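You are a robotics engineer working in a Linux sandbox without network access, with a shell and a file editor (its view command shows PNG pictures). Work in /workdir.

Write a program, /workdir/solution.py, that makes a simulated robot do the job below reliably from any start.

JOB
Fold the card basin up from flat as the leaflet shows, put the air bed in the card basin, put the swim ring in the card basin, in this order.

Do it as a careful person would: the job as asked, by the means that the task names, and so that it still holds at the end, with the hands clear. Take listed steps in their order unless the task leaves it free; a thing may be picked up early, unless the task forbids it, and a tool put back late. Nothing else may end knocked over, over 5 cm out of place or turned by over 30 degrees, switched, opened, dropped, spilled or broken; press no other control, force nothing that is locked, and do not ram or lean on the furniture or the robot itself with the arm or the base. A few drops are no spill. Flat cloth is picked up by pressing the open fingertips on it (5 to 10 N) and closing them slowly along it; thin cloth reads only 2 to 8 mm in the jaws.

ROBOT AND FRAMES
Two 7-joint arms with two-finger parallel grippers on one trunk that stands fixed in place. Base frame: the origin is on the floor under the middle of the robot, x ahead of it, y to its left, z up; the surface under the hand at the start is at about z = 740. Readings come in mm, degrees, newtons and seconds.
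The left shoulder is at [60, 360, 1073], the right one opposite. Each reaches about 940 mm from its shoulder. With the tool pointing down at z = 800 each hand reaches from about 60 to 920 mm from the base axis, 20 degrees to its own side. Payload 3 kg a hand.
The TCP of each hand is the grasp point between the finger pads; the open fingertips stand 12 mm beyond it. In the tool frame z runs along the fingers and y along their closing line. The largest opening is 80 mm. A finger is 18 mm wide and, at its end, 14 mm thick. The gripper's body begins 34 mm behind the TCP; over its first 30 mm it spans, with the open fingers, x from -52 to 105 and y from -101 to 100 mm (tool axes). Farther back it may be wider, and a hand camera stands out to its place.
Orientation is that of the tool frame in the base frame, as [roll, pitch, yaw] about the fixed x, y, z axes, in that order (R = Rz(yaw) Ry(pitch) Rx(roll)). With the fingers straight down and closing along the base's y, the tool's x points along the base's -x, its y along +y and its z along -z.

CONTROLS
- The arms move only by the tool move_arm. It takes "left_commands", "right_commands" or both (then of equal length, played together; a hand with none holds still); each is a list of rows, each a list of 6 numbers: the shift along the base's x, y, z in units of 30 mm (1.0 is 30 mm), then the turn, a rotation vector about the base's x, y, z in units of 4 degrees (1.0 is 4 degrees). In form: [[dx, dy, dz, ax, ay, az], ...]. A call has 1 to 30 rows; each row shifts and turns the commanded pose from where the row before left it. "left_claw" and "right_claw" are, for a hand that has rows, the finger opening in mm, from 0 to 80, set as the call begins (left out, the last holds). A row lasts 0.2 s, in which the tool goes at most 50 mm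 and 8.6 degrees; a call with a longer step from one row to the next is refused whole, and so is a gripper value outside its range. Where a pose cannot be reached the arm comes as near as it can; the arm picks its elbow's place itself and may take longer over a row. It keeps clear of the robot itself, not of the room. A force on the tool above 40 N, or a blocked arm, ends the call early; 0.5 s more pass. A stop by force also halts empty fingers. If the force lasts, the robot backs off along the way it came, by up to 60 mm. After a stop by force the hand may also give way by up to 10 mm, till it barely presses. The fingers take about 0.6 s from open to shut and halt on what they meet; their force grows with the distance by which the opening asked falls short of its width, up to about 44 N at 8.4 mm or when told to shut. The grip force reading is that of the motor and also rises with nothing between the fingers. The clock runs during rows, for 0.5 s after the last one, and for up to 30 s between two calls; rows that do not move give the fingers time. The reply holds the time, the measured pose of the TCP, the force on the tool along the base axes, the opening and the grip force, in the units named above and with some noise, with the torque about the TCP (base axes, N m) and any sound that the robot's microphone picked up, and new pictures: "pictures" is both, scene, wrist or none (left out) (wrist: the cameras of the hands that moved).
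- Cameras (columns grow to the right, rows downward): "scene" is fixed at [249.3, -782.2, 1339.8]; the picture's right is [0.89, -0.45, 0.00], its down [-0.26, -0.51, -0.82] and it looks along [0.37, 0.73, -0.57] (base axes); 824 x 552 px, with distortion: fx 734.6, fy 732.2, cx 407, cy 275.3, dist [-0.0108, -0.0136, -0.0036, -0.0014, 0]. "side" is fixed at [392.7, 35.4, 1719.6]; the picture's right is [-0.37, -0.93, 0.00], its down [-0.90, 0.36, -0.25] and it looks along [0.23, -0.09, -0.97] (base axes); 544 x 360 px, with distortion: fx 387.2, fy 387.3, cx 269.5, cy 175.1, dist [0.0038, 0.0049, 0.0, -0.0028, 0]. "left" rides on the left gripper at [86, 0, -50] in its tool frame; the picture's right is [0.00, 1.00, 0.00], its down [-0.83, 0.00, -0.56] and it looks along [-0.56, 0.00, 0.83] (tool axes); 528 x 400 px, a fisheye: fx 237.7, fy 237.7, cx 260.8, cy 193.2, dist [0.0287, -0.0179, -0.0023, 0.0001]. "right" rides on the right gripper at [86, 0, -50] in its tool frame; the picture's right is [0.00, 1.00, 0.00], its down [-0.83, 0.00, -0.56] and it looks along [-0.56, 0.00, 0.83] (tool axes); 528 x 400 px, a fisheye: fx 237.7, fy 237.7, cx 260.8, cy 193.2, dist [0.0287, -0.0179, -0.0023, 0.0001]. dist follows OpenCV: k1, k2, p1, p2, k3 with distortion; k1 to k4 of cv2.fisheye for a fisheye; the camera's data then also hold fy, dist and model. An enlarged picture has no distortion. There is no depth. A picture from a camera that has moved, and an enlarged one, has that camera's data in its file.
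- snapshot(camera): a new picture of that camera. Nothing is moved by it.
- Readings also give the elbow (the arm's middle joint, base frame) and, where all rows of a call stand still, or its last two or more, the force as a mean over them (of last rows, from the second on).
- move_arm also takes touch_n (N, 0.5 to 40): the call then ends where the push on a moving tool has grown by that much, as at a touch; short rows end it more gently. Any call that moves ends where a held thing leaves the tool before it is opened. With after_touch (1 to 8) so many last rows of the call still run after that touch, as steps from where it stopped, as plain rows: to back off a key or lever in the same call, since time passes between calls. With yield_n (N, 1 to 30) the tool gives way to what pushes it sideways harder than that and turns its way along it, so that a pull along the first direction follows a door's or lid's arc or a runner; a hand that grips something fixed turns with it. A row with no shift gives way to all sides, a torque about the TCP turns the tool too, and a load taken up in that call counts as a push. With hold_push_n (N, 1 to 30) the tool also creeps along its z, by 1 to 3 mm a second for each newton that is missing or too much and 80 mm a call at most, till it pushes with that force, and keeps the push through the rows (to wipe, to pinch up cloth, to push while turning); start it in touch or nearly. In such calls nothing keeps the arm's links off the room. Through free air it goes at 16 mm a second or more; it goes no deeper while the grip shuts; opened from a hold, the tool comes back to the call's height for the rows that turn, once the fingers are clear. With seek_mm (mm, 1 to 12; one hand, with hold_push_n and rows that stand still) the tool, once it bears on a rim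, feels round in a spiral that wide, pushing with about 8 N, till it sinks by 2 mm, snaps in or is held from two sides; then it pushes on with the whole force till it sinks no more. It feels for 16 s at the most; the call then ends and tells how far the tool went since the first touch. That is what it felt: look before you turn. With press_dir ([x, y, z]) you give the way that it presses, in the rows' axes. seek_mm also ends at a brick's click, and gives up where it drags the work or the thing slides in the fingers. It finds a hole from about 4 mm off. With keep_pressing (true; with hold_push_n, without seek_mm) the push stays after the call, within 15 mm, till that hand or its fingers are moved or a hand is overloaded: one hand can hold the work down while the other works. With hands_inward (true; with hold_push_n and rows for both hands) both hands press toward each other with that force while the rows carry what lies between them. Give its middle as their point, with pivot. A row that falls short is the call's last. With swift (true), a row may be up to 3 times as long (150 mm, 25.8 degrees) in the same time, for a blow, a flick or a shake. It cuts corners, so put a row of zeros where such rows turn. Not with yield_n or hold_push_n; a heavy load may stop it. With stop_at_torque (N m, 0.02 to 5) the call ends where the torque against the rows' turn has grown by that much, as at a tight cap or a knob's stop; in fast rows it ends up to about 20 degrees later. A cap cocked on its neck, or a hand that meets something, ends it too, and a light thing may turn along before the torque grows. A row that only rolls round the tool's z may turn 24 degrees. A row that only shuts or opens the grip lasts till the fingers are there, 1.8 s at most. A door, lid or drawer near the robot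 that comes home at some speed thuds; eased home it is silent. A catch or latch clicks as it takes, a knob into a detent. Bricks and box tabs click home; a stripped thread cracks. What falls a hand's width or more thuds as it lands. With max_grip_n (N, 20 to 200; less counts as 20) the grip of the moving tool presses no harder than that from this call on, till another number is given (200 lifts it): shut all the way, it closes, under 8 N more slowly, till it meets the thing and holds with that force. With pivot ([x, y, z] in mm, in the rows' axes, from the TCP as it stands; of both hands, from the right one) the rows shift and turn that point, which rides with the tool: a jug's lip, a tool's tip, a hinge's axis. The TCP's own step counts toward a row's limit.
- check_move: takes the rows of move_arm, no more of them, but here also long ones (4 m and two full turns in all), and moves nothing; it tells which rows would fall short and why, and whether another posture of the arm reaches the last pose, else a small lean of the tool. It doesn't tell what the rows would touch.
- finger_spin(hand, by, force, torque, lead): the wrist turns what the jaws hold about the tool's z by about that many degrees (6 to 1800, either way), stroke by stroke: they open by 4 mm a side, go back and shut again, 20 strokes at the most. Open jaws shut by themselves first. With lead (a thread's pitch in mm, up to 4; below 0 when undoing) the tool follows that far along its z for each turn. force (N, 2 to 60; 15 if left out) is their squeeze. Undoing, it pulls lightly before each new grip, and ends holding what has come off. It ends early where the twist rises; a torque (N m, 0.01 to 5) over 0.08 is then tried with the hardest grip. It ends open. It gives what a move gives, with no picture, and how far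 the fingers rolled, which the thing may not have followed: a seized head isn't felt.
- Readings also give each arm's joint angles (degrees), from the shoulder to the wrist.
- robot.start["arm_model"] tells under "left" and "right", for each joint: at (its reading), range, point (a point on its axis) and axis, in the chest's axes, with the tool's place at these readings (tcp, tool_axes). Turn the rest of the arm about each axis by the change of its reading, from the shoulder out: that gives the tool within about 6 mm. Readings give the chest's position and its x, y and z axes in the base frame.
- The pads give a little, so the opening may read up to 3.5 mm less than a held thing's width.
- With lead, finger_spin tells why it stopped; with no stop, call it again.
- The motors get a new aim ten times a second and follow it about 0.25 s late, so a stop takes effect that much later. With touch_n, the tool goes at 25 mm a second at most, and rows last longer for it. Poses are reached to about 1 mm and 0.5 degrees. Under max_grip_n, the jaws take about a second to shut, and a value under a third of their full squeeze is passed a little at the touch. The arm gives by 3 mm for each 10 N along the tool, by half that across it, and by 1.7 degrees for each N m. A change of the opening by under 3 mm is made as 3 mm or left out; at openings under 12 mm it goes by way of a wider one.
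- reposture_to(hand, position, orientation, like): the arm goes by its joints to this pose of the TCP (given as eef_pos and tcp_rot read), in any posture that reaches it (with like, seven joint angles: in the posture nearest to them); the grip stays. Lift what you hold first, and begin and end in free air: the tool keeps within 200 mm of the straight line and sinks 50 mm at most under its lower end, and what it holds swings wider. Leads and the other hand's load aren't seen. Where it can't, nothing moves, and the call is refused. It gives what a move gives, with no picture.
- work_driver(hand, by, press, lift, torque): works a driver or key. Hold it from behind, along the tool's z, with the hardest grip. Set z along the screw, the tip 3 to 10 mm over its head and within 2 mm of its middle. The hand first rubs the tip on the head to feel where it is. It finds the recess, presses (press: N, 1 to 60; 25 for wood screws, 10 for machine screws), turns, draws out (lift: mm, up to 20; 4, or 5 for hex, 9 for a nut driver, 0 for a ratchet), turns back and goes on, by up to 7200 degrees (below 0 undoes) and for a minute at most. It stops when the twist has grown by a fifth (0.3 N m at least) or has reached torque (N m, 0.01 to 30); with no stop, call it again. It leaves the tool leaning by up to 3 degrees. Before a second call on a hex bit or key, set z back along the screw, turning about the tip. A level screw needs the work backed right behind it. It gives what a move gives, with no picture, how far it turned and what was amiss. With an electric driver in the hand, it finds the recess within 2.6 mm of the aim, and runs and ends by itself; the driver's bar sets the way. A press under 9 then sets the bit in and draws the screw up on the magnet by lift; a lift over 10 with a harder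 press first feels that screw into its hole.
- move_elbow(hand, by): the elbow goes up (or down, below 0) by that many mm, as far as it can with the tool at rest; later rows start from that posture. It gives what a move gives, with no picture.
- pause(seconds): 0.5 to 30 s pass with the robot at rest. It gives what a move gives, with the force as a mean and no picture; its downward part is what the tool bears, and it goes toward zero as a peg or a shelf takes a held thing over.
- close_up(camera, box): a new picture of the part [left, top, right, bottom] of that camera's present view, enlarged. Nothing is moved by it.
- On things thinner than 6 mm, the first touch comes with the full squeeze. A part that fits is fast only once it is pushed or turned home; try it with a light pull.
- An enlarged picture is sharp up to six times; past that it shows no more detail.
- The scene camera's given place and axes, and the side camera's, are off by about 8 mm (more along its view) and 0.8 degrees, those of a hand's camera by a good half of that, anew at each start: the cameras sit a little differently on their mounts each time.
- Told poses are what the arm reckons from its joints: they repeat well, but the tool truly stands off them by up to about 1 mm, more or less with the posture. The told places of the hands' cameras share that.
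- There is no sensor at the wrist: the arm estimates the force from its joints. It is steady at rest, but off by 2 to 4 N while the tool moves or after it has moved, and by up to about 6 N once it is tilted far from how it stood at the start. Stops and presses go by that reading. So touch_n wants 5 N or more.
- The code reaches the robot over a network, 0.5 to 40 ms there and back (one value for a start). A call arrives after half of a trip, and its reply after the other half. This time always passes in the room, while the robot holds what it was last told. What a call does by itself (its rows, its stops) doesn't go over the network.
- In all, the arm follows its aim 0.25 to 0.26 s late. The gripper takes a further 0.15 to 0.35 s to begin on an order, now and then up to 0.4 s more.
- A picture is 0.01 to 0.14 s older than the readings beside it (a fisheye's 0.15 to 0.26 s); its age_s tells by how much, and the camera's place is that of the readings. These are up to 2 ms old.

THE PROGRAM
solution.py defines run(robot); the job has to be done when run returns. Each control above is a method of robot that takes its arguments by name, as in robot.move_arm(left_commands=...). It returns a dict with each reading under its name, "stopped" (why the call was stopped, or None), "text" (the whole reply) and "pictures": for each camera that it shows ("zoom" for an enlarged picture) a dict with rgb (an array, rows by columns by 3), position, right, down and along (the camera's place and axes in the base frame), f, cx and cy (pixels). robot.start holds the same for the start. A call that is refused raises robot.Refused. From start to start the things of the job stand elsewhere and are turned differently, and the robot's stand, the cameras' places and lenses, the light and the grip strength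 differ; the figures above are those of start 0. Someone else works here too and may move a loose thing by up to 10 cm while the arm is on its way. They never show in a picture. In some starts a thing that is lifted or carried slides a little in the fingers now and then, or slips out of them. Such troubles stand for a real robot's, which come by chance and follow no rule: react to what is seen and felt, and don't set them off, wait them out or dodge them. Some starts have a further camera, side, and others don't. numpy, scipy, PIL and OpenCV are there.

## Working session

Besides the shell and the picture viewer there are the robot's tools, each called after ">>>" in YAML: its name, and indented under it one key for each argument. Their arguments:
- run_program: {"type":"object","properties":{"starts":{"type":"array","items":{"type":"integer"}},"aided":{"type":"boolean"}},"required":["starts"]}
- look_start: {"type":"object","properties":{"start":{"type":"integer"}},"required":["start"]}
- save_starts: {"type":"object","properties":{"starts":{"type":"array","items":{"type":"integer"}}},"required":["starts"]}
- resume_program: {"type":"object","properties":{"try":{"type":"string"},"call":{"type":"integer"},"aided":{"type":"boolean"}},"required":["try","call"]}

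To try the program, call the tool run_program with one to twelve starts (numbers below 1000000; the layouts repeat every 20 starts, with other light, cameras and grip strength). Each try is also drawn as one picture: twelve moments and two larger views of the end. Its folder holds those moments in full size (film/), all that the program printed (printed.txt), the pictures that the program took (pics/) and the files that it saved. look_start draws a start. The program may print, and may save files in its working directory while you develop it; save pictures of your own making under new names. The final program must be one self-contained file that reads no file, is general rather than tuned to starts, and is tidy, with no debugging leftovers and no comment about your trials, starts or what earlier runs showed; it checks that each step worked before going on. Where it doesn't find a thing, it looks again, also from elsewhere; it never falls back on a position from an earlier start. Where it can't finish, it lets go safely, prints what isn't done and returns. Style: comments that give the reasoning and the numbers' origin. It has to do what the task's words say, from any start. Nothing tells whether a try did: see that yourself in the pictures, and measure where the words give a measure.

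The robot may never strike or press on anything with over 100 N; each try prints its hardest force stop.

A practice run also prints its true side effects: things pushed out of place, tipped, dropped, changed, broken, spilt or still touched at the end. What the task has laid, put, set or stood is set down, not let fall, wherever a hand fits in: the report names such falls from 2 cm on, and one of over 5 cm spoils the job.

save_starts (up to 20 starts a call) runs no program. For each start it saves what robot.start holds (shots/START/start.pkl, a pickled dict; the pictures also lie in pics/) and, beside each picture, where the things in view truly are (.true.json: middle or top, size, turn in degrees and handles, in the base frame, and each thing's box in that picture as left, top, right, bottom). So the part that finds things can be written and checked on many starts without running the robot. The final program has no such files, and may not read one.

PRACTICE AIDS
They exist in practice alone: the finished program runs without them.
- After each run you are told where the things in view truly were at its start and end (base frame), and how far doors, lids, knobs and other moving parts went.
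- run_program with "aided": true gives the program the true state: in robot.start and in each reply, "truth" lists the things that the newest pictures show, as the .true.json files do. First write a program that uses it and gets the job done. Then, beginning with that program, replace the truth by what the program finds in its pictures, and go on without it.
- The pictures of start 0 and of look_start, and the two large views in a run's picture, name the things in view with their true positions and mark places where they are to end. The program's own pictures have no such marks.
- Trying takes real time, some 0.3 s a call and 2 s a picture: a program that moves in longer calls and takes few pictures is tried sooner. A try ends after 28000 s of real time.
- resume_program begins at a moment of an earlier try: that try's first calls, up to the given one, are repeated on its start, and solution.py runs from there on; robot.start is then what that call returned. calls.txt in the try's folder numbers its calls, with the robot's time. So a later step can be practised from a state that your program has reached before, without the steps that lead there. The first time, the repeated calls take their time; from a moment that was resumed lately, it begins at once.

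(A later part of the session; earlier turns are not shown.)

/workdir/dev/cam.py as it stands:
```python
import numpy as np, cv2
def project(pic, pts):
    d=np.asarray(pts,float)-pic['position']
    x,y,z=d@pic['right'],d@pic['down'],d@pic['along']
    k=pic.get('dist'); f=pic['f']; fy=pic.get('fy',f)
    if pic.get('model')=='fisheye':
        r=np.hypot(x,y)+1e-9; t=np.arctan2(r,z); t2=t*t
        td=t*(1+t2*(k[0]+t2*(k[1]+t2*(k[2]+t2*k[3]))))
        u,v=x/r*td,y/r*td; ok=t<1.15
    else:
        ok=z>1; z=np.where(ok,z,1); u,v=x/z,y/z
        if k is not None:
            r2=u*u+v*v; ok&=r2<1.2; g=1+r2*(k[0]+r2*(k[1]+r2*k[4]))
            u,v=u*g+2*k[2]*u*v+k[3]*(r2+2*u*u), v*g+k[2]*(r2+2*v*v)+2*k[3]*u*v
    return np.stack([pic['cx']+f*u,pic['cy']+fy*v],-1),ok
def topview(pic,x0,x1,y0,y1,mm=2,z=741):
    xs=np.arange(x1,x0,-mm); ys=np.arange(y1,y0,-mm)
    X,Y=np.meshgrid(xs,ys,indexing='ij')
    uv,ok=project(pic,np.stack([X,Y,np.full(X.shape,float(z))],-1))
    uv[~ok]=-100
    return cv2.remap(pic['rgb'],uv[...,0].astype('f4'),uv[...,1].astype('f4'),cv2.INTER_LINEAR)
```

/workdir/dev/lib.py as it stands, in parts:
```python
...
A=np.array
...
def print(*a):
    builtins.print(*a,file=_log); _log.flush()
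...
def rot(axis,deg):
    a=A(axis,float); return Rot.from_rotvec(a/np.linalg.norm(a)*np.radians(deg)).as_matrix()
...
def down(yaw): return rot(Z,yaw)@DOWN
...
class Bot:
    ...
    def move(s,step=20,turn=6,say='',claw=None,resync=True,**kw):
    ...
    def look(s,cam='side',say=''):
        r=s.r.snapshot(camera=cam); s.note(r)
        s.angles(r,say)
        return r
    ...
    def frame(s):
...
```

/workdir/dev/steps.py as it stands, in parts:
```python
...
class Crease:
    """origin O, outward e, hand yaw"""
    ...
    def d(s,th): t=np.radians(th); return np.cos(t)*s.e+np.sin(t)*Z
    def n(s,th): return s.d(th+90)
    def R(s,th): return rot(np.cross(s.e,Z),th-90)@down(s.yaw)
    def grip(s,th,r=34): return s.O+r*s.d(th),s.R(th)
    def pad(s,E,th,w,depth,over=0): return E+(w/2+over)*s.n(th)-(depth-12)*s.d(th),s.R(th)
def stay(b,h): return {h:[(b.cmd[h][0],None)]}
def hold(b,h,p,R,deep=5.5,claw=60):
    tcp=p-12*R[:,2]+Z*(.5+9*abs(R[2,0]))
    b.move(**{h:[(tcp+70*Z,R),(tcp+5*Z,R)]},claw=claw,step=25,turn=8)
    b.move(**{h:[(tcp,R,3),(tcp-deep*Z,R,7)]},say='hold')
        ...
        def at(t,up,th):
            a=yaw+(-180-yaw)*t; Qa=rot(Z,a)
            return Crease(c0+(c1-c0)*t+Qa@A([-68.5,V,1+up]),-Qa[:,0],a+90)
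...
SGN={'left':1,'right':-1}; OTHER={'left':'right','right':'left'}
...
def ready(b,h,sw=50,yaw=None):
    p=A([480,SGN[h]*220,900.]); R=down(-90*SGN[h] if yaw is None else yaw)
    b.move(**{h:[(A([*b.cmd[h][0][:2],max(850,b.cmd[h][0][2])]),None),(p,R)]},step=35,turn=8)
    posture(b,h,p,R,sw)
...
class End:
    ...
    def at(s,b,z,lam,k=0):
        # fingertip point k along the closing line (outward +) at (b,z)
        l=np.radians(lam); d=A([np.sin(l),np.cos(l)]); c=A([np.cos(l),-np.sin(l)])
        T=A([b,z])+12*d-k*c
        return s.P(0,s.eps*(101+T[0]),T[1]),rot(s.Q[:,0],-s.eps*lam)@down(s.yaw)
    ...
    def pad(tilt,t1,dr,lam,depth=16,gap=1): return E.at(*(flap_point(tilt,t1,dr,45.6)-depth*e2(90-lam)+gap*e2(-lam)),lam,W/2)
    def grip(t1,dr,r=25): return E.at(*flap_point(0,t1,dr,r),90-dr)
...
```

```bash
cd /workdir; python3 - <<'E'
import cv2,json,glob
a=cv2.imread('runs/045_start11/film.png'); print(a.shape)
cv2.imwrite('tmp/v.png',cv2.resize(a[600:,640:],None,fx=1.6,fy=1.6))
f=sorted(glob.glob('shots/11/pics/*side*.true.json'))[0]
for t in json.load(open(f)) if isinstance(json.load(open(f)),list) else json.load(open(f)).get('things'):
    if 'card' in t['name'] and ('right' in t['name'] or 'wall' not in t['name']): print({k:v for k,v in t.items() if k not in('box',)})
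E
```

```text
(1000, 1280, 3)
{'name': 'card basin', 'centre': [484.0, 42.0, 741.0], 'size': [201.0, 137.0, 2.0], 'yaw': -94.0, 'tilt': 0, 'foot_top_z': [740.0, 742.0]}
{'name': 'card basin', 'top': [488.0, 42.0, 742.0], 'size': [162.0, 111.0], 'yaw': -94.0}
{'name': 'card basin right back ear', 'centre': [566.0, -92.0, 741.0], 'handles': [[560.0, -118.0, 741.0]], 'moves': 'turns', 'axis': [-1.0, 0.07, 0.0], 'pivot': [570.0, -62.0, 741.0], 'now': 0.0, 'shut_open': [90.0, 0.0]}
{'name': 'card basin leaflet', 'centre': [730.0, 42.0, 873.0], 'size': [420.0, 193.0, 265.0], 'yaw': -107.0, 'tilt': 0, 'foot_top_z': [740.0, 1005.0]}
{'name': 'card basin right inner wall', 'centre': [473.0, -133.0, 741.0], 'handles': [[472.0, -148.0, 741.0]], 'moves': 'turns', 'axis': [-1.0, 0.07, 0.0], 'pivot': [474.0, -110.0, 741.0], 'now': 0.0, 'shut_open': [90.0, 0.0]}
{'name': 'card basin right wall top', 'centre': [474.0, -108.0, 741.0], 'moves': 'turns', 'axis': [-1.0, 0.07, 0.0], 'pivot': [475.0, -105.0, 741.0], 'now': 0.0, 'shut_open': [90.0, 0.0]}
{'name': 'card basin right outer wall', 'centre': [476.0, -82.0, 741.0], 'moves': 'turns', 'axis': [-1.0, 0.07, 0.0], 'pivot': [478.0, -58.0, 741.0], 'now': 0.0, 'shut_open': [90.0, 0.0]}
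{'name': 'card basin left back ear', 'centre': [583.0, 165.0, 741.0], 'handles': [[581.0, 191.0, 741.0]], 'moves': 'turns', 'axis': [1.0, -0.07, 0.0], 'pivot': [583.0, 134.0, 741.0], 'now': 0.0, 'shut_open': [90.0, 0.0]}
{'name': 'card basin left front ear', 'centre': [403.0, 177.0, 741.0], 'handles': [[408.0, 203.0, 741.0]], 'moves': 'turns', 'axis': [1.0, -0.07, 0.0], 'pivot': [399.0, 147.0, 741.0], 'now': 0.0, 'shut_open': [90.0, 0.0]}
{'name': 'card basin right front ear', 'centre': [385.0, -80.0, 741.0], 'handles': [[388.0, -106.0, 741.0]], 'moves': 'turns', 'axis': [-1.0, 0.07, 0.0], 'pivot': [386.0, -50.0, 741.0], 'now': 0.0, 'shut_open': [90.0, 0.0]}
```

View /workdir/tmp/v.png

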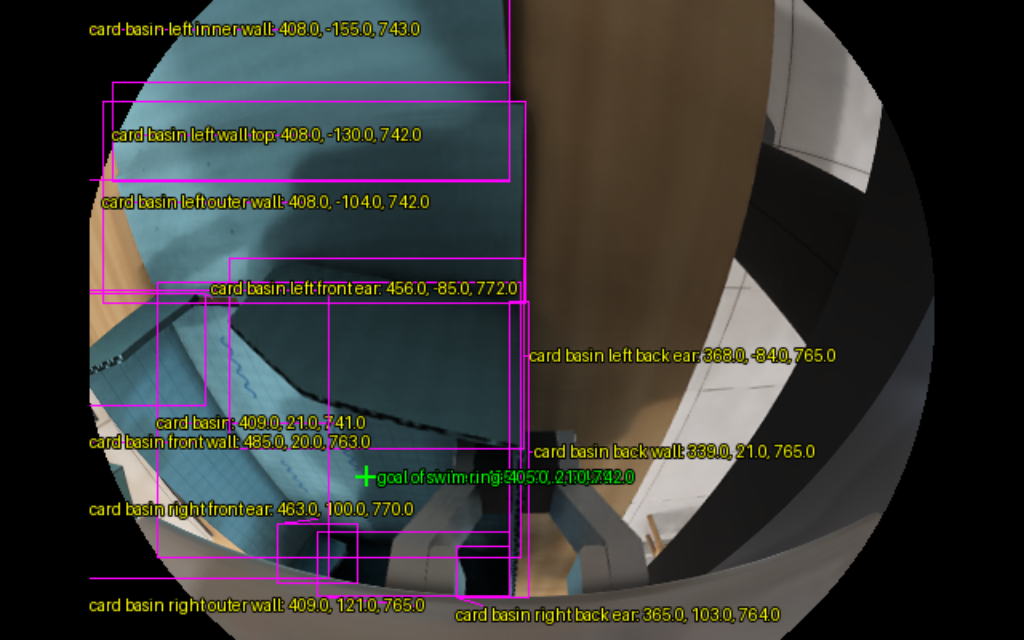

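```bash
cd /workdir; python3 - <<'E'
import sys; sys.path.insert(0,'dev')
import pickle,json,glob,numpy as np,cv2
from cam import *
ims=[]
for s in (11,14):
    st=pickle.load(open(f'shots/{s}/start.pkl','rb'))
    T=json.load(open(sorted(glob.glob(f'shots/{s}/pics/*scene*.true.json'))[0]))
    T=T if isinstance(T,list) else T['things']
    c=[t for t in T if t['name']=='card basin' and 'centre' in t][0]
    a=np.radians(c['yaw']+90); Q=np.array([[np.cos(a),-np.sin(a)],[np.sin(a),np.cos(a)]])
    U,V=np.meshgrid(np.arange(130,-130,-.5),np.arange(215,-215,-.5),indexing='ij')
    W=np.stack([U,V],-1)@Q.T+c['centre'][:2]
    pic=st['pictures']['scene']; pic={k:(np.array(v) if isinstance(v,list) else v) for k,v in pic.items()}
    uv,ok=project(pic,np.dstack([W,np.full(U.shape,742.)]))
    ims.append(cv2.remap(pic['rgb'],uv[...,0].astype('f4'),uv[...,1].astype('f4'),cv2.INTER_CUBIC)[...,::-1])
cv2.imwrite('tmp/v.png',np.vstack(ims))
E
```

```text
(no output)
```

View /workdir/tmp/v.png

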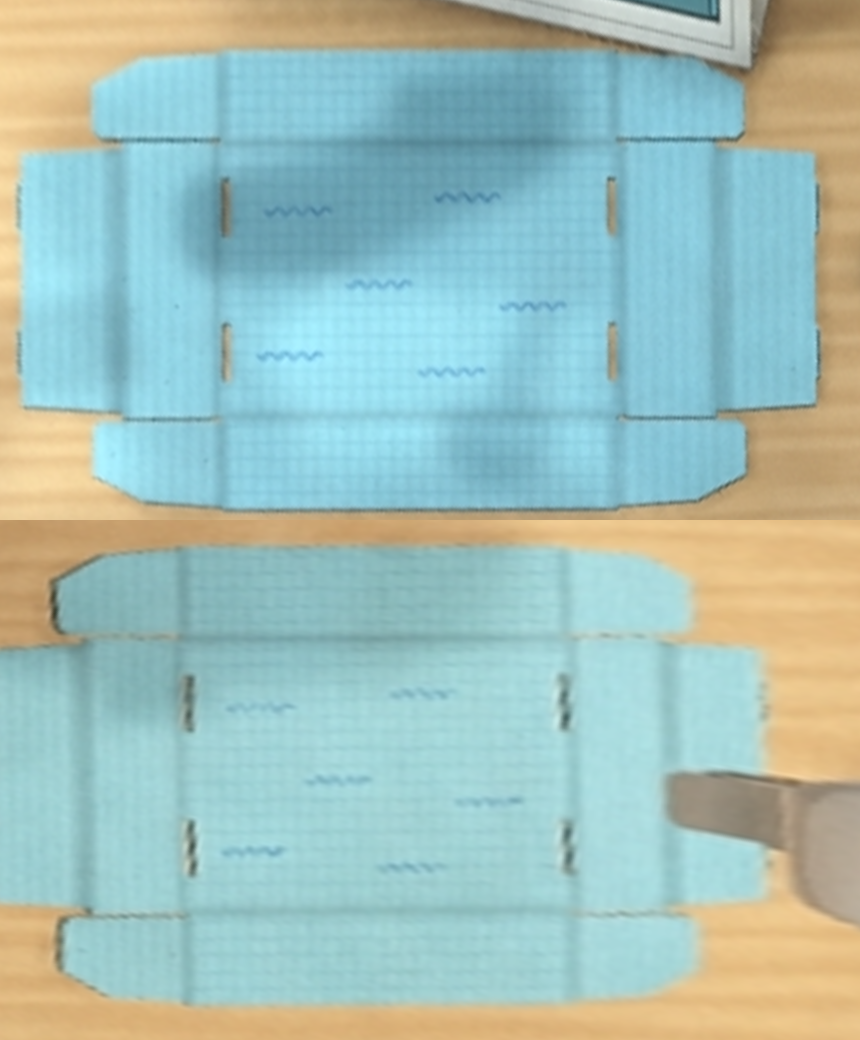

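```bash
cd /workdir; tail -16 runs/045_start11/calls.txt; cat > solution.py <<'E'
import sys; sys.path.insert(0,'/workdir/dev')
from steps import *
def run(robot):
    b=Bot(robot)
    try: go(b)
    except Abort: b.look('scene','ABORT')
def go(b):
    b.look('side'); b.look('left')
    h='left'; W=50
    P,Q,yaw=b.frame(); E=End(P,Q,yaw,1)
    for bb,z in((-10,65),(-15,62),(-20,58),(-25,54)):
        b.move(left=[E.at(bb,z,15,W/2)+(4,)],say='over'); r=b.look('left')
        for t in r['truth']:
            if 'right' in t['name']: print('       ',t['name'],t['centre'],t.get('pivot'),t.get('handles'),t['now'])
E
```

```text
117 260.2 s move_arm
118 260.3 s snapshot
119 263.4 s move_arm
120 263.4 s snapshot
121 265.6 s move_arm
122 265.6 s snapshot
123 267.0 s move_arm
124 267.0 s snapshot
125 268.4 s move_arm
126 268.4 s snapshot
127 269.7 s move_arm
128 269.8 s snapshot
129 271.1 s move_arm
130 271.1 s snapshot
131 272.1 s move_arm
132 272.2 s snapshot
```

>>> resume_program:
  try: "runs/045_start11"
  call: 124
  aided: true

```text
start 11: the program ran to its end; ended at 273 s after 10 calls; force stops 0; side effects: card pool back is still touched; card pool right inner is still touched; picture: runs/046_start11/film.png
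truly, at the start (base frame, mm): card basin middle [484.0, 42.0, 741.0], turned -94.0 degrees; air bed middle [462.0, -224.0, 749.0], turned -39.0 degrees; card basin top [488.0, 42.0, 742.0], turned -94.0 degrees; swim ring middle [461.0, 389.0, 749.0], turned -113.0 degrees; card basin right back ear middle [566.0, -92.0, 741.0], turned to 0.0 degrees (shut 90.0, open 0.0); card basin leaflet middle [730.0, 42.0, 873.0], turned -107.0 degrees; card basin right inner wall middle [473.0, -133.0, 741.0], turned to 0.0 degrees (shut 90.0, open 0.0); card basin right wall top middle [474.0, -108.0, 741.0], turned to 0.0 degrees (shut 90.0, open 0.0); card basin right outer wall middle [476.0, -82.0, 741.0], turned to 0.0 degrees (shut 90.0, open 0.0); card basin left inner wall middle [496.0, 218.0, 741.0], turned to 0.0 degrees (shut 90.0, open 0.0); card basin left wall top middle [494.0, 192.0, 741.0], turned to 0.0 degrees (shut 90.0, open 0.0); card basin back wall middle [576.0, 36.0, 741.0], turned to -0.0 degrees (shut 90.0, open 0.0); card basin left outer wall middle [493.0, 167.0, 741.0], turned to 0.0 degrees (shut 90.0, open 0.0); card basin left back ear middle [583.0, 165.0, 741.0], turned to 0.0 degrees (shut 90.0, open 0.0); card basin left front ear middle [403.0, 177.0, 741.0], turned to 0.0 degrees (shut 90.0, open 0.0); card basin right front ear middle [385.0, -80.0, 741.0], turned to 0.0 degrees (shut 90.0, open 0.0)
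truly, at the end (base frame, mm): card basin middle [409.0, 22.0, 741.0], turned 90.0 degrees; air bed middle [462.0, -224.0, 749.0], turned -39.0 degrees; card basin top [405.0, 22.0, 742.0], turned 90.0 degrees; swim ring middle [461.0, 389.0, 749.0], turned -113.0 degrees; card basin right inner wall middle [409.0, 95.0, 796.0], turned to 9.3 degrees (shut 90.0, open 0.0); card basin right wall top middle [409.0, 119.0, 789.0], turned to 64.8 degrees (shut 90.0, open 0.0); card basin left back ear middle [369.0, -83.0, 764.0], turned to 77.2 degrees (shut 90.0, open 0.0); card basin right outer wall middle [409.0, 122.0, 765.0], turned to 91.2 degrees (shut 90.0, open 0.0); card basin back wall middle [340.0, 22.0, 765.0], turned to 88.1 degrees (shut 90.0, open 0.0); card basin right back ear middle [368.0, 110.0, 764.0], turned to 110.8 degrees (shut 90.0, open 0.0); card basin right front ear middle [465.0, 103.0, 772.0], turned to 124.6 degrees (shut 90.0, open 0.0); card basin left outer wall middle [408.0, -103.0, 741.0], turned to 1.0 degrees (shut 90.0, open 0.0); card basin front wall middle [488.0, 21.0, 762.0], turned to 64.3 degrees (shut 90.0, open 0.0); card basin left wall top middle [408.0, -128.0, 742.0], turned to 1.0 degrees (shut 90.0, open 0.0); card basin left front ear middle [460.0, -84.0, 774.0], turned to 76.5 degrees (shut 90.0, open 0.0); card basin left inner wall middle [408.0, -154.0, 743.0], turned to 0.3 degrees (shut 90.0, open 0.0)
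truly, parts that move: card basin right back ear turns from 90 (shut) to 0 (open) degrees: 0 at the start, 0 to 110.8 on the way, 110.8 at the end; card basin right inner wall turns from 90 (shut) to 0 (open) degrees: 0 at the start, 0 to 11.2 on the way, 9.3 at the end; card basin right wall top turns from 90 (shut) to 0 (open) degrees: 0 at the start, 0 to 64.8 on the way, 64.8 at the end; card basin right outer wall turns from 90 (shut) to 0 (open) degrees: 0 at the start, 0 to 91.2 on the way, 91.2 at the end; card basin left inner wall turns from 90 (shut) to 0 (open) degrees: 0 at the start, 0 to 0.3 on the way, 0.3 at the end; card basin left wall top turns from 90 (shut) to 0 (open) degrees: 0 at the start, 0 to 1 on the way, 1 at the end; card basin back wall turns from 90 (shut) to 0 (open) degrees: -0 at the start, -0 to 88.2 on the way, 88.1 at the end; card basin left outer wall turns from 90 (shut) to 0 (open) degrees: 0 at the start, 0 to 9.4 on the way, 1 at the end
```

```bash
cd /workdir; NOS=1 ./pl | tail -22; ./v2 left:-5 left:-3 left:-2 left:-1
```

```text
  card basin right front ear [463, 117, 775] [489, 121, 762] [[438, 113, 785]] 97.8
[269.8] over l: p(408,88,821) F(0,3,3) w50 
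  [409, 22, 741] yaw 90 bw=88 fw=59 lbe=77 lfe=76 rbe=94 rfe=105 riw=11 row=91 rwt=38
  card basin right inner wall [409, 102, 807] [409, 120, 792] [[409, 90, 817]] 11.2
  card basin right wall top [409, 121, 790] [409, 123, 788] None 37.5
  card basin right outer wall [409, 123, 765] [409, 123, 741] None 90.8
  card basin right back ear [370, 119, 764] [340, 121, 765] [[396, 116, 761]] 94.4
  card basin right front ear [464, 113, 775] [490, 121, 762] [[440, 106, 784]] 105.0
[271.2] over l: p(408,83,817) F(-2,3,2) w50 
  [409, 22, 741] yaw 90 bw=88 fw=60 lbe=77 lfe=76 rbe=96 rfe=114 riw=11 row=91 rwt=52
  card basin right inner wall [409, 98, 801] [409, 118, 791] [[409, 84, 808]] 11.2
  card basin right wall top [409, 120, 790] [409, 122, 788] None 52.1
  card basin right outer wall [409, 123, 765] [409, 123, 741] None 90.8
  card basin right back ear [370, 118, 764] [340, 121, 765] [[397, 115, 761]] 95.8
  card basin right front ear [465, 108, 774] [490, 120, 762] [[442, 97, 782]] 114.2
[272.6] over l: p(408,79,814) e(0,1,2) F(1,6,6) w51 
  [409, 22, 741] yaw 90 bw=88 fw=64 lbe=77 lfe=76 rbe=111 rfe=125 riw=9 row=91 rwt=65
  card basin right inner wall [409, 95, 796] [409, 117, 790] [[409, 80, 800]] 9.3
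  card basin right wall top [409, 119, 789] [409, 122, 788] None 64.8
  card basin right outer wall [409, 122, 765] [409, 123, 741] None 91.2
  card basin right back ear [368, 110, 764] [340, 121, 765] [[393, 100, 761]] 110.7
  card basin right front ear [465, 103, 772] [488, 120, 763] [[444, 88, 777]] 124.6
```

View /workdir/tmp/v.png

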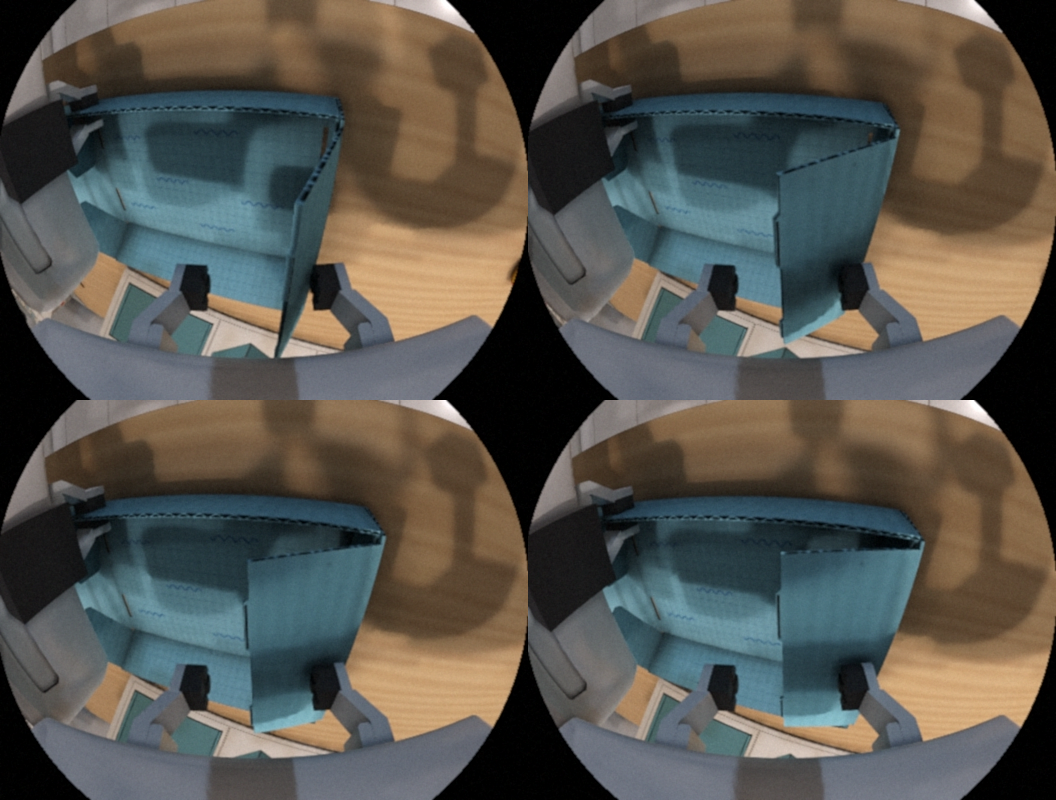

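```bash
cd /workdir; cat >> dev/steps.py <<'E'

def wall_crease(b,h,side,v):
    P,Q,yaw=b.frame(); return Crease(P(side*68.5,v,1),side*Q[:,0],yaw-90*SGN[h])
def scoop(b,park,err=0):
    P,Q,yaw=b.frame(); V=-55; W=70; T0=60; T=68
    C=Crease(P(-68.5+err,V,1),-Q[:,0],yaw+90)
    E=lambda th,r=46.5: C.O+r*C.d(th)-C.n(th)
    s=C.pad(E(0),T0,W,19,-2); far=C.pad(E(0),T0,W,19,-4)
    top=far[0]+26*C.d(T0)
    b.move(right=[(top+90*Z,s[1]),(top+10*Z,s[1])],claw=W,step=25,turn=8,say='over')
    hold(b,'left',P(0,55,2),down(yaw-90),deep=6,claw=76)
    H=stay(b,'left')
    b.move(right=[(top,s[1]),far,s+(2,)],**H,say='under')
    up=lambda t: C.pad(E(t),np.interp(t,[30,T],[T0,T]),W,np.interp(t,[0,25,45,68],[19,17,17,20]))+(1,)
    b.move(right=[up(t) for t in range(0,25,4)],**H,say='rise'); b.look()
    b.move(right=[up(t) for t in range(28,69,4)],**H,say='lift'); b.look()
    g=lambda off,n: (C.grip(T)[0]+off*C.n(T),C.R(T),n)
    b.move(right=[g(25,2)],**H)
    b.move(right=[g(25,1),g(10,3)],**H,claw={'right':42},say='narrow')
    b.move(right=[g(10,1),g(0,3)],**H,claw={'right':22},say='narrow')
    b.move(right=[g(0,1)],**H,claw={'right':0},say='grip')
    b.move(left=[(b.cmd['left'][0]+60*Z,None),(A(park,float),down(-90))],step=25)
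    b.move(right=[C.grip(t)+(1,) for t in range(T+6,123,6)],say='fold'); b.look()
    b.move(right=[C.grip(t)+(1,) for t in range(114,77,-6)])
    return C,P(0,0,0),yaw,V
def turn_round(b,C,c0,yaw,V,to):
    c1=A([to[0],to[1],740.])
    def at(t,up):
        a=yaw+(-180-yaw)*t; Qa=rot(Z,a)
        return Crease(c0+(c1-c0)*t+Qa@A([-68.5,V,1+up]),-Qa[:,0],a+90)
    b.move(right=[at(0,0).grip(72),at(0,33).grip(52)+(5,)],say='lift')
    b.move(right=[at(t,33).grip(52)+(1,) for t in np.linspace(0,1,31)[1:]],say='turn'); b.look()
    C=at(1,0)
    b.move(right=[at(1,8).grip(62)+(3,),at(1,2).grip(68)+(3,)],say='down')
    b.move(right=[at(1,2).grip(68)+(3,)],claw=40)
    b.move(right=[C.grip(68,110)]); b.look()
def sweep(b,h,side,top=162,W=30,r=38):
    C=wall_crease(b,h,side,58*SGN[h]); H=stay(b,OTHER[h])
    at=lambda t: C.pad(C.O+r*C.d(t)-C.n(t),90,W,0)
    start=C.pad(C.O+46.5*C.d(55)-C.n(55),90,W,9,-2)
    b.move(**{h:[(start[0]+40*Z,start[1]),start]},**H,claw={h:W},say='by')
    b.move(**{h:[at(90)+(6,)]+[at(t)+(1,) for t in np.linspace(90,top,15)[1:]]+[at(top)+(2,)]},**H,say='sweep'); b.look()
    b.move(**{h:[at(t)+(1,) for t in np.linspace(top,90,8)[1:]]+[C.grip(85,45)+(3,)]},**H,say='back'); b.look()
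    return C
E
cat > solution.py <<'E'
import sys; sys.path.insert(0,'/workdir/dev')
from steps import *
def run(robot):
    b=Bot(robot)
    try: go(b)
    except Abort: b.look('scene','ABORT')
def go(b):
    b.look('side')
    g=A([275+24+68.5,50])
    turn_round(b,*scoop(b,(450,520,1000)),g)
    ready(b,'right',35); b.look()
    C,c0,yaw,V=scoop(b,(480,220,900))
    C.O=C.O+A([410,20,740.])-c0+Z
    b.move(right=[C.grip(78),C.grip(78)+(2,)],step=8,say='slide'); b.look()
    ready(b,'left',50)
    C=sweep(b,'left',1)
    b.move(left=[C.grip(85)]); b.move(left=[C.grip(85)+(1,)],claw=0,say='grip far')
    b.move(right=[b.cmd['right']+(2,)],claw=30); b.move(right=[(b.cmd['right'][0]+60*Z,None)])
    b.look()
    C=sweep(b,'right',-1)
    b.move(left=[b.cmd['left']+(2,)],claw=30); b.move(left=[(b.cmd['left'][0]+60*Z,None)])
    ready(b,'right'); ready(b,'left'); b.look(); b.look('scene')
E
cat runs/043_start11/calls.txt | sed -n 17,20p
```

```text
17 32.7 s move_arm
18 33.5 s reposture_to
19 37.2 s move_arm
20 39.7 s move_arm
```

>>> resume_program:
  try: "runs/043_start11"
  call: 18
  aided: true

```text
start 11: the program ran to its end; ended at 51 s after 12 calls; force stops 1, the hardest at 68 N; side effects: card pool is still touched; picture: runs/047_start11/film.png
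truly, at the start (base frame, mm): card basin middle [484.0, 42.0, 741.0], turned -94.0 degrees; air bed middle [462.0, -224.0, 749.0], turned -39.0 degrees; card basin top [488.0, 42.0, 742.0], turned -94.0 degrees; swim ring middle [461.0, 389.0, 749.0], turned -113.0 degrees; card basin right back ear middle [566.0, -92.0, 741.0], turned to 0.0 degrees (shut 90.0, open 0.0); card basin leaflet middle [730.0, 42.0, 873.0], turned -107.0 degrees; card basin right inner wall middle [473.0, -133.0, 741.0], turned to 0.0 degrees (shut 90.0, open 0.0); card basin right wall top middle [474.0, -108.0, 741.0], turned to 0.0 degrees (shut 90.0, open 0.0); card basin right outer wall middle [476.0, -82.0, 741.0], turned to 0.0 degrees (shut 90.0, open 0.0); card basin left inner wall middle [496.0, 218.0, 741.0], turned to 0.0 degrees (shut 90.0, open 0.0); card basin left wall top middle [494.0, 192.0, 741.0], turned to 0.0 degrees (shut 90.0, open 0.0); card basin back wall middle [576.0, 36.0, 741.0], turned to -0.0 degrees (shut 90.0, open 0.0); card basin left outer wall middle [493.0, 167.0, 741.0], turned to 0.0 degrees (shut 90.0, open 0.0); card basin left back ear middle [583.0, 165.0, 741.0], turned to 0.0 degrees (shut 90.0, open 0.0); card basin left front ear middle [403.0, 177.0, 741.0], turned to 0.0 degrees (shut 90.0, open 0.0); card basin right front ear middle [385.0, -80.0, 741.0], turned to 0.0 degrees (shut 90.0, open 0.0)
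truly, at the end (base frame, mm): card basin middle [384.0, 58.0, 741.0], turned -81.0 degrees; air bed middle [462.0, -224.0, 749.0], turned -39.0 degrees; card basin top [388.0, 59.0, 742.0], turned -81.0 degrees; swim ring middle [461.0, 389.0, 749.0], turned -113.0 degrees; card basin front wall middle [299.0, 45.0, 757.0], turned to 42.4 degrees (shut 90.0, open 0.0); card basin left outer wall middle [365.0, 181.0, 741.0], turned to 0.6 degrees (shut 90.0, open 0.0); card basin right front ear middle [319.0, -82.0, 756.0], turned to 0.0 degrees (shut 90.0, open 0.0); card basin left wall top middle [361.0, 207.0, 742.0], turned to 0.1 degrees (shut 90.0, open 0.0); card basin left front ear middle [280.0, 173.0, 756.0], turned to -0.1 degrees (shut 90.0, open 0.0); card basin back wall middle [475.0, 72.0, 741.0], turned to 0.7 degrees (shut 90.0, open 0.0); card basin right outer wall middle [402.0, -65.0, 741.0], turned to 0.1 degrees (shut 90.0, open 0.0); card basin left inner wall middle [357.0, 232.0, 742.0], turned to 0.0 degrees (shut 90.0, open 0.0); card basin left back ear middle [454.0, 199.0, 742.0], turned to 1.1 degrees (shut 90.0, open 0.0); card basin right wall top middle [406.0, -90.0, 741.0], turned to 0.1 degrees (shut 90.0, open 0.0); card basin right inner wall middle [410.0, -115.0, 741.0], turned to -0.0 degrees (shut 90.0, open 0.0); card basin right back ear middle [493.0, -55.0, 741.0], turned to 0.0 degrees (shut 90.0, open 0.0)
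truly, parts that move: card basin right back ear turns from 90 (shut) to 0 (open) degrees: 0 at the start, 0 to 0 on the way, 0 at the end; card basin right inner wall turns from 90 (shut) to 0 (open) degrees: 0 at the start, 0 to 0 on the way, -0 at the end; card basin right wall top turns from 90 (shut) to 0 (open) degrees: 0 at the start, 0 to 0.1 on the way, 0.1 at the end; card basin right outer wall turns from 90 (shut) to 0 (open) degrees: 0 at the start, 0 to 0.1 on the way, 0.1 at the end; card basin left inner wall turns from 90 (shut) to 0 (open) degrees: 0 at the start, 0 to 0 on the way, 0 at the end; card basin left wall top turns from 90 (shut) to 0 (open) degrees: 0 at the start, 0 to 0.1 on the way, 0.1 at the end; card basin back wall turns from 90 (shut) to 0 (open) degrees: -0 at the start, -0 to 0.7 on the way, 0.7 at the end; card basin left outer wall turns from 90 (shut) to 0 (open) degrees: 0 at the start, 0 to 0.6 on the way, 0.6 at the end
```

```bash
cd /workdir; ./pl
```

```text
  [366, 50, 741] yaw -90
[37.5] over r: p(268,-4,782) F(0,0,0) w70 s-27(150,-70,2) 
[42.8] hold l: p(366,106,754) e(0,1,6) F(-1,4,23) w76 s30(146,-77,29) 
[44.4] under l: p(366,106,754) e(0,1,6) F(-1,4,23) w76 s30(146,-77,29) r: p(283,-4,751) F(-1,0,0) w70 s-38(145,-70,-8) 
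[46.3] rise l: p(366,106,754) e(0,1,6) F(-1,4,23) w76 s30(146,-77,29) r: p(287,-4,772) F(-1,1,-4) w70 s-30(147,-73,-1) 
  [366, 49, 741] yaw -90 fw=23
[49.1] lift l: p(367,106,754) e(1,1,6) F(-1,4,23) w76 s30(146,-77,29) r: p(313,-4,792) e(-1,1,2) F(-6,0,4) w70 s-15(148,-60,4) 
  [366, 49, 741] yaw -90 fw=66
[50.9] narrow l: p(367,106,755) e(1,1,6) F(0,-1,8) w76 s30(146,-77,29) r: p(304,-3,785) e(11,2,9) F(-2,0,-1) w42 s-16(148,-59,3) stopped in row 1 (left hand): the force on the tool passed its limit at 68 N (the readings 
  ABORT [384, 58, 741] yaw -81 fw=42
```

```bash
cd /workdir; cat runs/047_start11/log.txt | cut -c1-330; cat runs/047_start11/printed.txt | tail -5; ./v2 side:-2 side:-1 scene film:-1
```

```text
      [366.0, 50.0, 741.0] yaw -90.0 tilt 0 bw=0 lbe=0 lfe=0 liw=0 low=-0 lwt=0 rbe=0 rfe=0 riw=0 row=-0 rwt=0
[37.5] over r: p(268,-4,782) e(1,1,0) F(0,0,0) w70 s-27(150,-70,2) 
[42.8] hold l: p(366,106,754) e(0,1,6) F(-1,4,23) w76 s30(146,-77,29) 
[44.4] under l: p(366,106,754) e(0,1,6) F(-1,4,23) w76 s30(146,-77,29) r: p(283,-4,751) e(0,1,0) F(-1,0,0) w70 s-38(145,-70,-8) 
[46.3] rise l: p(366,106,754) e(0,1,6) F(-1,4,23) w76 s30(146,-77,29) r: p(287,-4,772) e(0,1,-1) F(-1,1,-4) w70 s-30(147,-73,-1) 
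      [366.0, 49.0, 741.0] yaw -90.0 tilt 0 bw=0 fw=23 lbe=0 lfe=0 liw=0 low=0 lwt=0 rbe=0 rfe=0 riw=0 row=0 rwt=0
[49.1] lift l: p(367,106,754) e(1,1,6) F(-1,4,23) w76 s30(146,-77,29) r: p(313,-4,792) e(-1,1,2) F(-6,0,4) w70 s-15(148,-60,4) 
      [366.0, 49.0, 741.0] yaw -90.0 tilt 0 bw=0 fw=66 lbe=0 lfe=0 liw=0 low=0 lwt=0 rbe=0 rfe=0 riw=0 row=0 rwt=0
[50.9] narrow l: p(367,106,755) e(1,1,6) F(0,-1,8) w76 s30(146,-77,29) r: p(304,-3,785) e(11,2,9) F(-2,0,-1) w42 s-16(148,-59,3) stopped in row 1 (left hand): the force on the tool passed its limit at 68 N (the readings are from after the stop); the commanded pose is now the measured one
     ABORT [384.0, 58.0, 741.0] yaw -81.0 tilt 0 bw=1 fw=42 lbe=1 lfe=-0 liw=0 low=1 lwt=0 rbe=0 rfe=0 riw=-0 row=0 rwt=0
```

View /workdir/runs/047_start11/film.png

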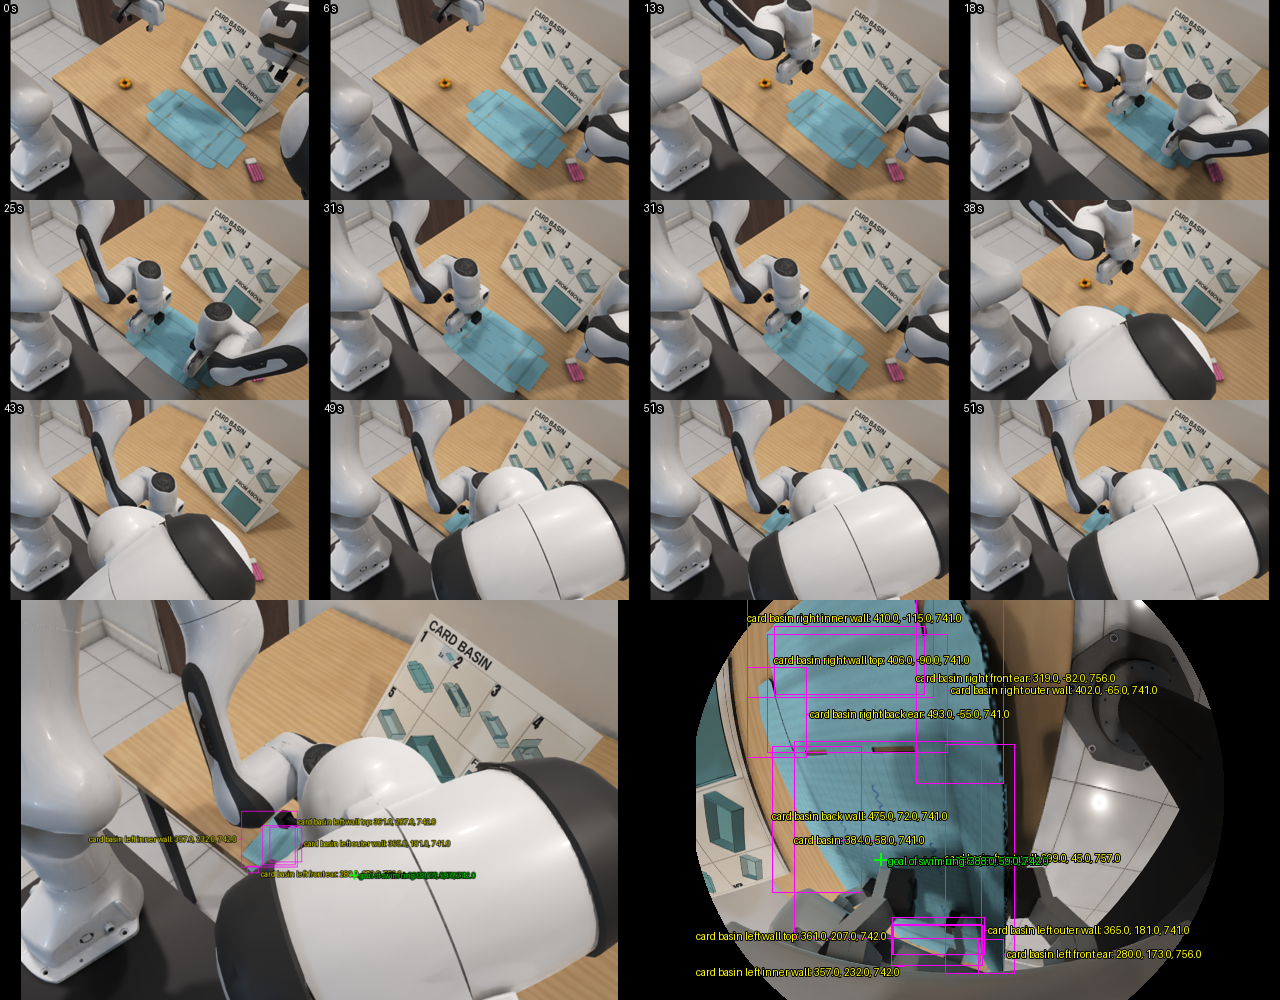

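```bash
cd /workdir; tail -9 runs/047_start11/calls.txt; cat > solution.py <<'E'
import sys; sys.path.insert(0,'/workdir/dev')
from steps import *
def run(robot):
    b=Bot(robot)
    try: go(b)
    except Abort: b.look('left','ABORT'); b.look('right')
def go(b):
    b.look('side'); b.look('left'); b.look('right')
    print(b.last['right_eef_pos'],b.last['left_contact_force'])
    for k in range(3): b.move(**stay(b,'left'),**stay(b,'right'),say='still')
    for w in (66,62,58,54,50,46,42):
        b.move(**stay(b,'left'),**stay(b,'right'),claw={'right':w},say=str(w)); b.look('right')
E
```

```text
22 42.8 s move_arm
23 44.4 s move_arm
24 46.3 s move_arm
25 46.3 s snapshot
26 49.1 s move_arm
27 49.1 s snapshot
28 50.1 s move_arm
29 50.9 s move_arm
30 51.0 s snapshot
```

>>> resume_program:
  try: "runs/047_start11"
  call: 28
  aided: true

```text
start 11: the program ran to its end; ended at 60 s after 20 calls; force stops 0; side effects: card pool is still touched; card pool front is still touched; picture: runs/048_start11/film.png
truly, at the start (base frame, mm): card basin middle [484.0, 42.0, 741.0], turned -94.0 degrees; air bed middle [462.0, -224.0, 749.0], turned -39.0 degrees; card basin top [488.0, 42.0, 742.0], turned -94.0 degrees; swim ring middle [461.0, 389.0, 749.0], turned -113.0 degrees; card basin right back ear middle [566.0, -92.0, 741.0], turned to 0.0 degrees (shut 90.0, open 0.0); card basin leaflet middle [730.0, 42.0, 873.0], turned -107.0 degrees; card basin right inner wall middle [473.0, -133.0, 741.0], turned to 0.0 degrees (shut 90.0, open 0.0); card basin right wall top middle [474.0, -108.0, 741.0], turned to 0.0 degrees (shut 90.0, open 0.0); card basin right outer wall middle [476.0, -82.0, 741.0], turned to 0.0 degrees (shut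 90.0, open 0.0); card basin left inner wall middle [496.0, 218.0, 741.0], turned to 0.0 degrees (shut 90.0, open 0.0); card basin left wall top middle [494.0, 192.0, 741.0], turned to 0.0 degrees (shut 90.0, open 0.0); card basin back wall middle [576.0, 36.0, 741.0], turned to -0.0 degrees (shut 90.0, open 0.0); card basin left outer wall middle [493.0, 167.0, 741.0], turned to 0.0 degrees (shut 90.0, open 0.0); card basin left back ear middle [583.0, 165.0, 741.0], turned to 0.0 degrees (shut 90.0, open 0.0); card basin left front ear middle [403.0, 177.0, 741.0], turned to 0.0 degrees (shut 90.0, open 0.0); card basin right front ear middle [385.0, -80.0, 741.0], turned to 0.0 degrees (shut 90.0, open 0.0)
truly, at the end (base frame, mm): card basin middle [367.0, 49.0, 741.0], turned -90.0 degrees; air bed middle [462.0, -224.0, 749.0], turned -39.0 degrees; card basin top [371.0, 49.0, 742.0], turned -90.0 degrees; swim ring middle [461.0, 389.0, 749.0], turned -113.0 degrees; card basin front wall middle [292.0, 49.0, 764.0], turned to 73.5 degrees (shut 90.0, open 0.0); card basin left outer wall middle [367.0, 174.0, 741.0], turned to 0.0 degrees (shut 90.0, open 0.0); card basin right front ear middle [292.0, -80.0, 762.0], turned to 0.0 degrees (shut 90.0, open 0.0); card basin left wall top middle [366.0, 199.0, 741.0], turned to 0.1 degrees (shut 90.0, open 0.0); card basin right outer wall middle [367.0, -75.0, 741.0], turned to 0.5 degrees (shut 90.0, open 0.0); card basin left front ear middle [292.0, 178.0, 762.0], turned to 0.0 degrees (shut 90.0, open 0.0); card basin back wall middle [459.0, 49.0, 741.0], turned to 0.0 degrees (shut 90.0, open 0.0); card basin left back ear middle [457.0, 178.0, 741.0], turned to 0.0 degrees (shut 90.0, open 0.0);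 card basin left inner wall middle [366.0, 225.0, 741.0], turned to -0.0 degrees (shut 90.0, open 0.0); card basin right wall top middle [367.0, -101.0, 741.0], turned to 0.1 degrees (shut 90.0, open 0.0); card basin right inner wall middle [367.0, -127.0, 742.0], turned to -0.0 degrees (shut 90.0, open 0.0); card basin right back ear middle [458.0, -79.0, 741.0], turned to 0.4 degrees (shut 90.0, open 0.0)
truly, parts that move: card basin right back ear turns from 90 (shut) to 0 (open) degrees: 0 at the start, 0 to 0.4 on the way, 0.4 at the end; card basin right inner wall turns from 90 (shut) to 0 (open) degrees: 0 at the start, 0 to 0 on the way, -0 at the end; card basin right wall top turns from 90 (shut) to 0 (open) degrees: 0 at the start, 0 to 0.1 on the way, 0.1 at the end; card basin right outer wall turns from 90 (shut) to 0 (open) degrees: 0 at the start, 0 to 0.5 on the way, 0.5 at the end; card basin left inner wall turns from 90 (shut) to 0 (open) degrees: 0 at the start, 0 to 0 on the way, -0 at the end; card basin left wall top turns from 90 (shut) to 0 (open) degrees: 0 at the start, 0 to 0.1 on the way, 0.1 at the end; card basin back wall turns from 90 (shut) to 0 (open) degrees: -0 at the start, -0 to -0 on the way, 0 at the end; card basin left outer wall turns from 90 (shut) to 0 (open) degrees: 0 at the start, 0 to 0 on the way, 0 at the end
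```

```bash
cd /workdir; cat $(ls -d runs/*/ | tail -1)log.txt | sed -e 's/ s-\?[0-9]*([^)]*)//g' -e 's/ [a-z]*=-\?0\b//g' | cut -c1-250; ./v2 left:0 right:0 right:-2 right:-1
```

```text
      [366.0, 49.0, 741.0] yaw -90.0 tilt 0 fw=52
      [366.0, 49.0, 741.0] yaw -90.0 tilt 0 fw=52
      [366.0, 49.0, 741.0] yaw -90.0 tilt 0 fw=52
[303.4, -3.8, 785.5] [-0.2, 3.5, 22.9]
[50.9] still l: p(367,106,754) e(0,0,0) F(0,3,23) w76 r: p(304,-4,785) e(0,0,0) F(-9,-1,9) w71 
[51.7] still l: p(367,106,754) e(0,0,0) F(0,3,23) w76 r: p(304,-4,785) e(0,0,0) F(-9,-1,8) w71 
[52.4] still l: p(367,106,754) e(0,0,0) F(0,3,23) w76 r: p(304,-4,785) e(0,0,0) F(-9,-1,9) w71 
[53.4] 66 l: p(367,106,754) e(0,0,0) F(0,4,23) w76 r: p(307,-4,783) e(4,0,-3) F(-2,0,-2) w66 
      [367.0, 49.0, 741.0] yaw -90.0 tilt 0 fw=56
[54.6] 62 l: p(367,106,754) e(0,0,0) F(0,4,23) w76 r: p(307,-4,782) e(3,0,-3) F(-2,0,-2) w62 
      [367.0, 49.0, 741.0] yaw -90.0 tilt 0 fw=59
[55.6] 58 l: p(367,106,754) e(0,0,0) F(0,4,23) w76 r: p(307,-4,783) e(4,0,-3) F(-3,0,-1) w59 
      [367.0, 49.0, 741.0] yaw -90.0 tilt 0 fw=62
[56.8] 54 l: p(367,105,754) e(0,0,0) F(0,4,23) w76 r: p(307,-4,783) e(3,0,-3) F(-2,-1,-3) w54 
      [367.0, 49.0, 741.0] yaw -90.0 tilt 0 fw=64
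[58.0] 50 l: p(367,105,754) e(0,0,0) F(0,3,23) w76 r: p(307,-4,783) e(3,0,-3) F(-2,0,-2) w50 
      [367.0, 49.0, 741.0] yaw -90.0 tilt 0 fw=67
[59.2] 46 l: p(367,105,754) e(0,0,0) F(0,3,23) w76 r: p(306,-4,782) e(3,0,-3) F(-4,-1,-2) w47 
      [367.0, 49.0, 741.0] yaw -90.0 tilt 0 fw=69
[60.3] 42 l: p(367,105,754) e(0,0,0) F(0,3,23) w76 r: p(306,-4,782) e(3,0,-3) F(-5,-1,-2) w43 
      [367.0, 49.0, 741.0] yaw -90.0 tilt 0 fw=74
```

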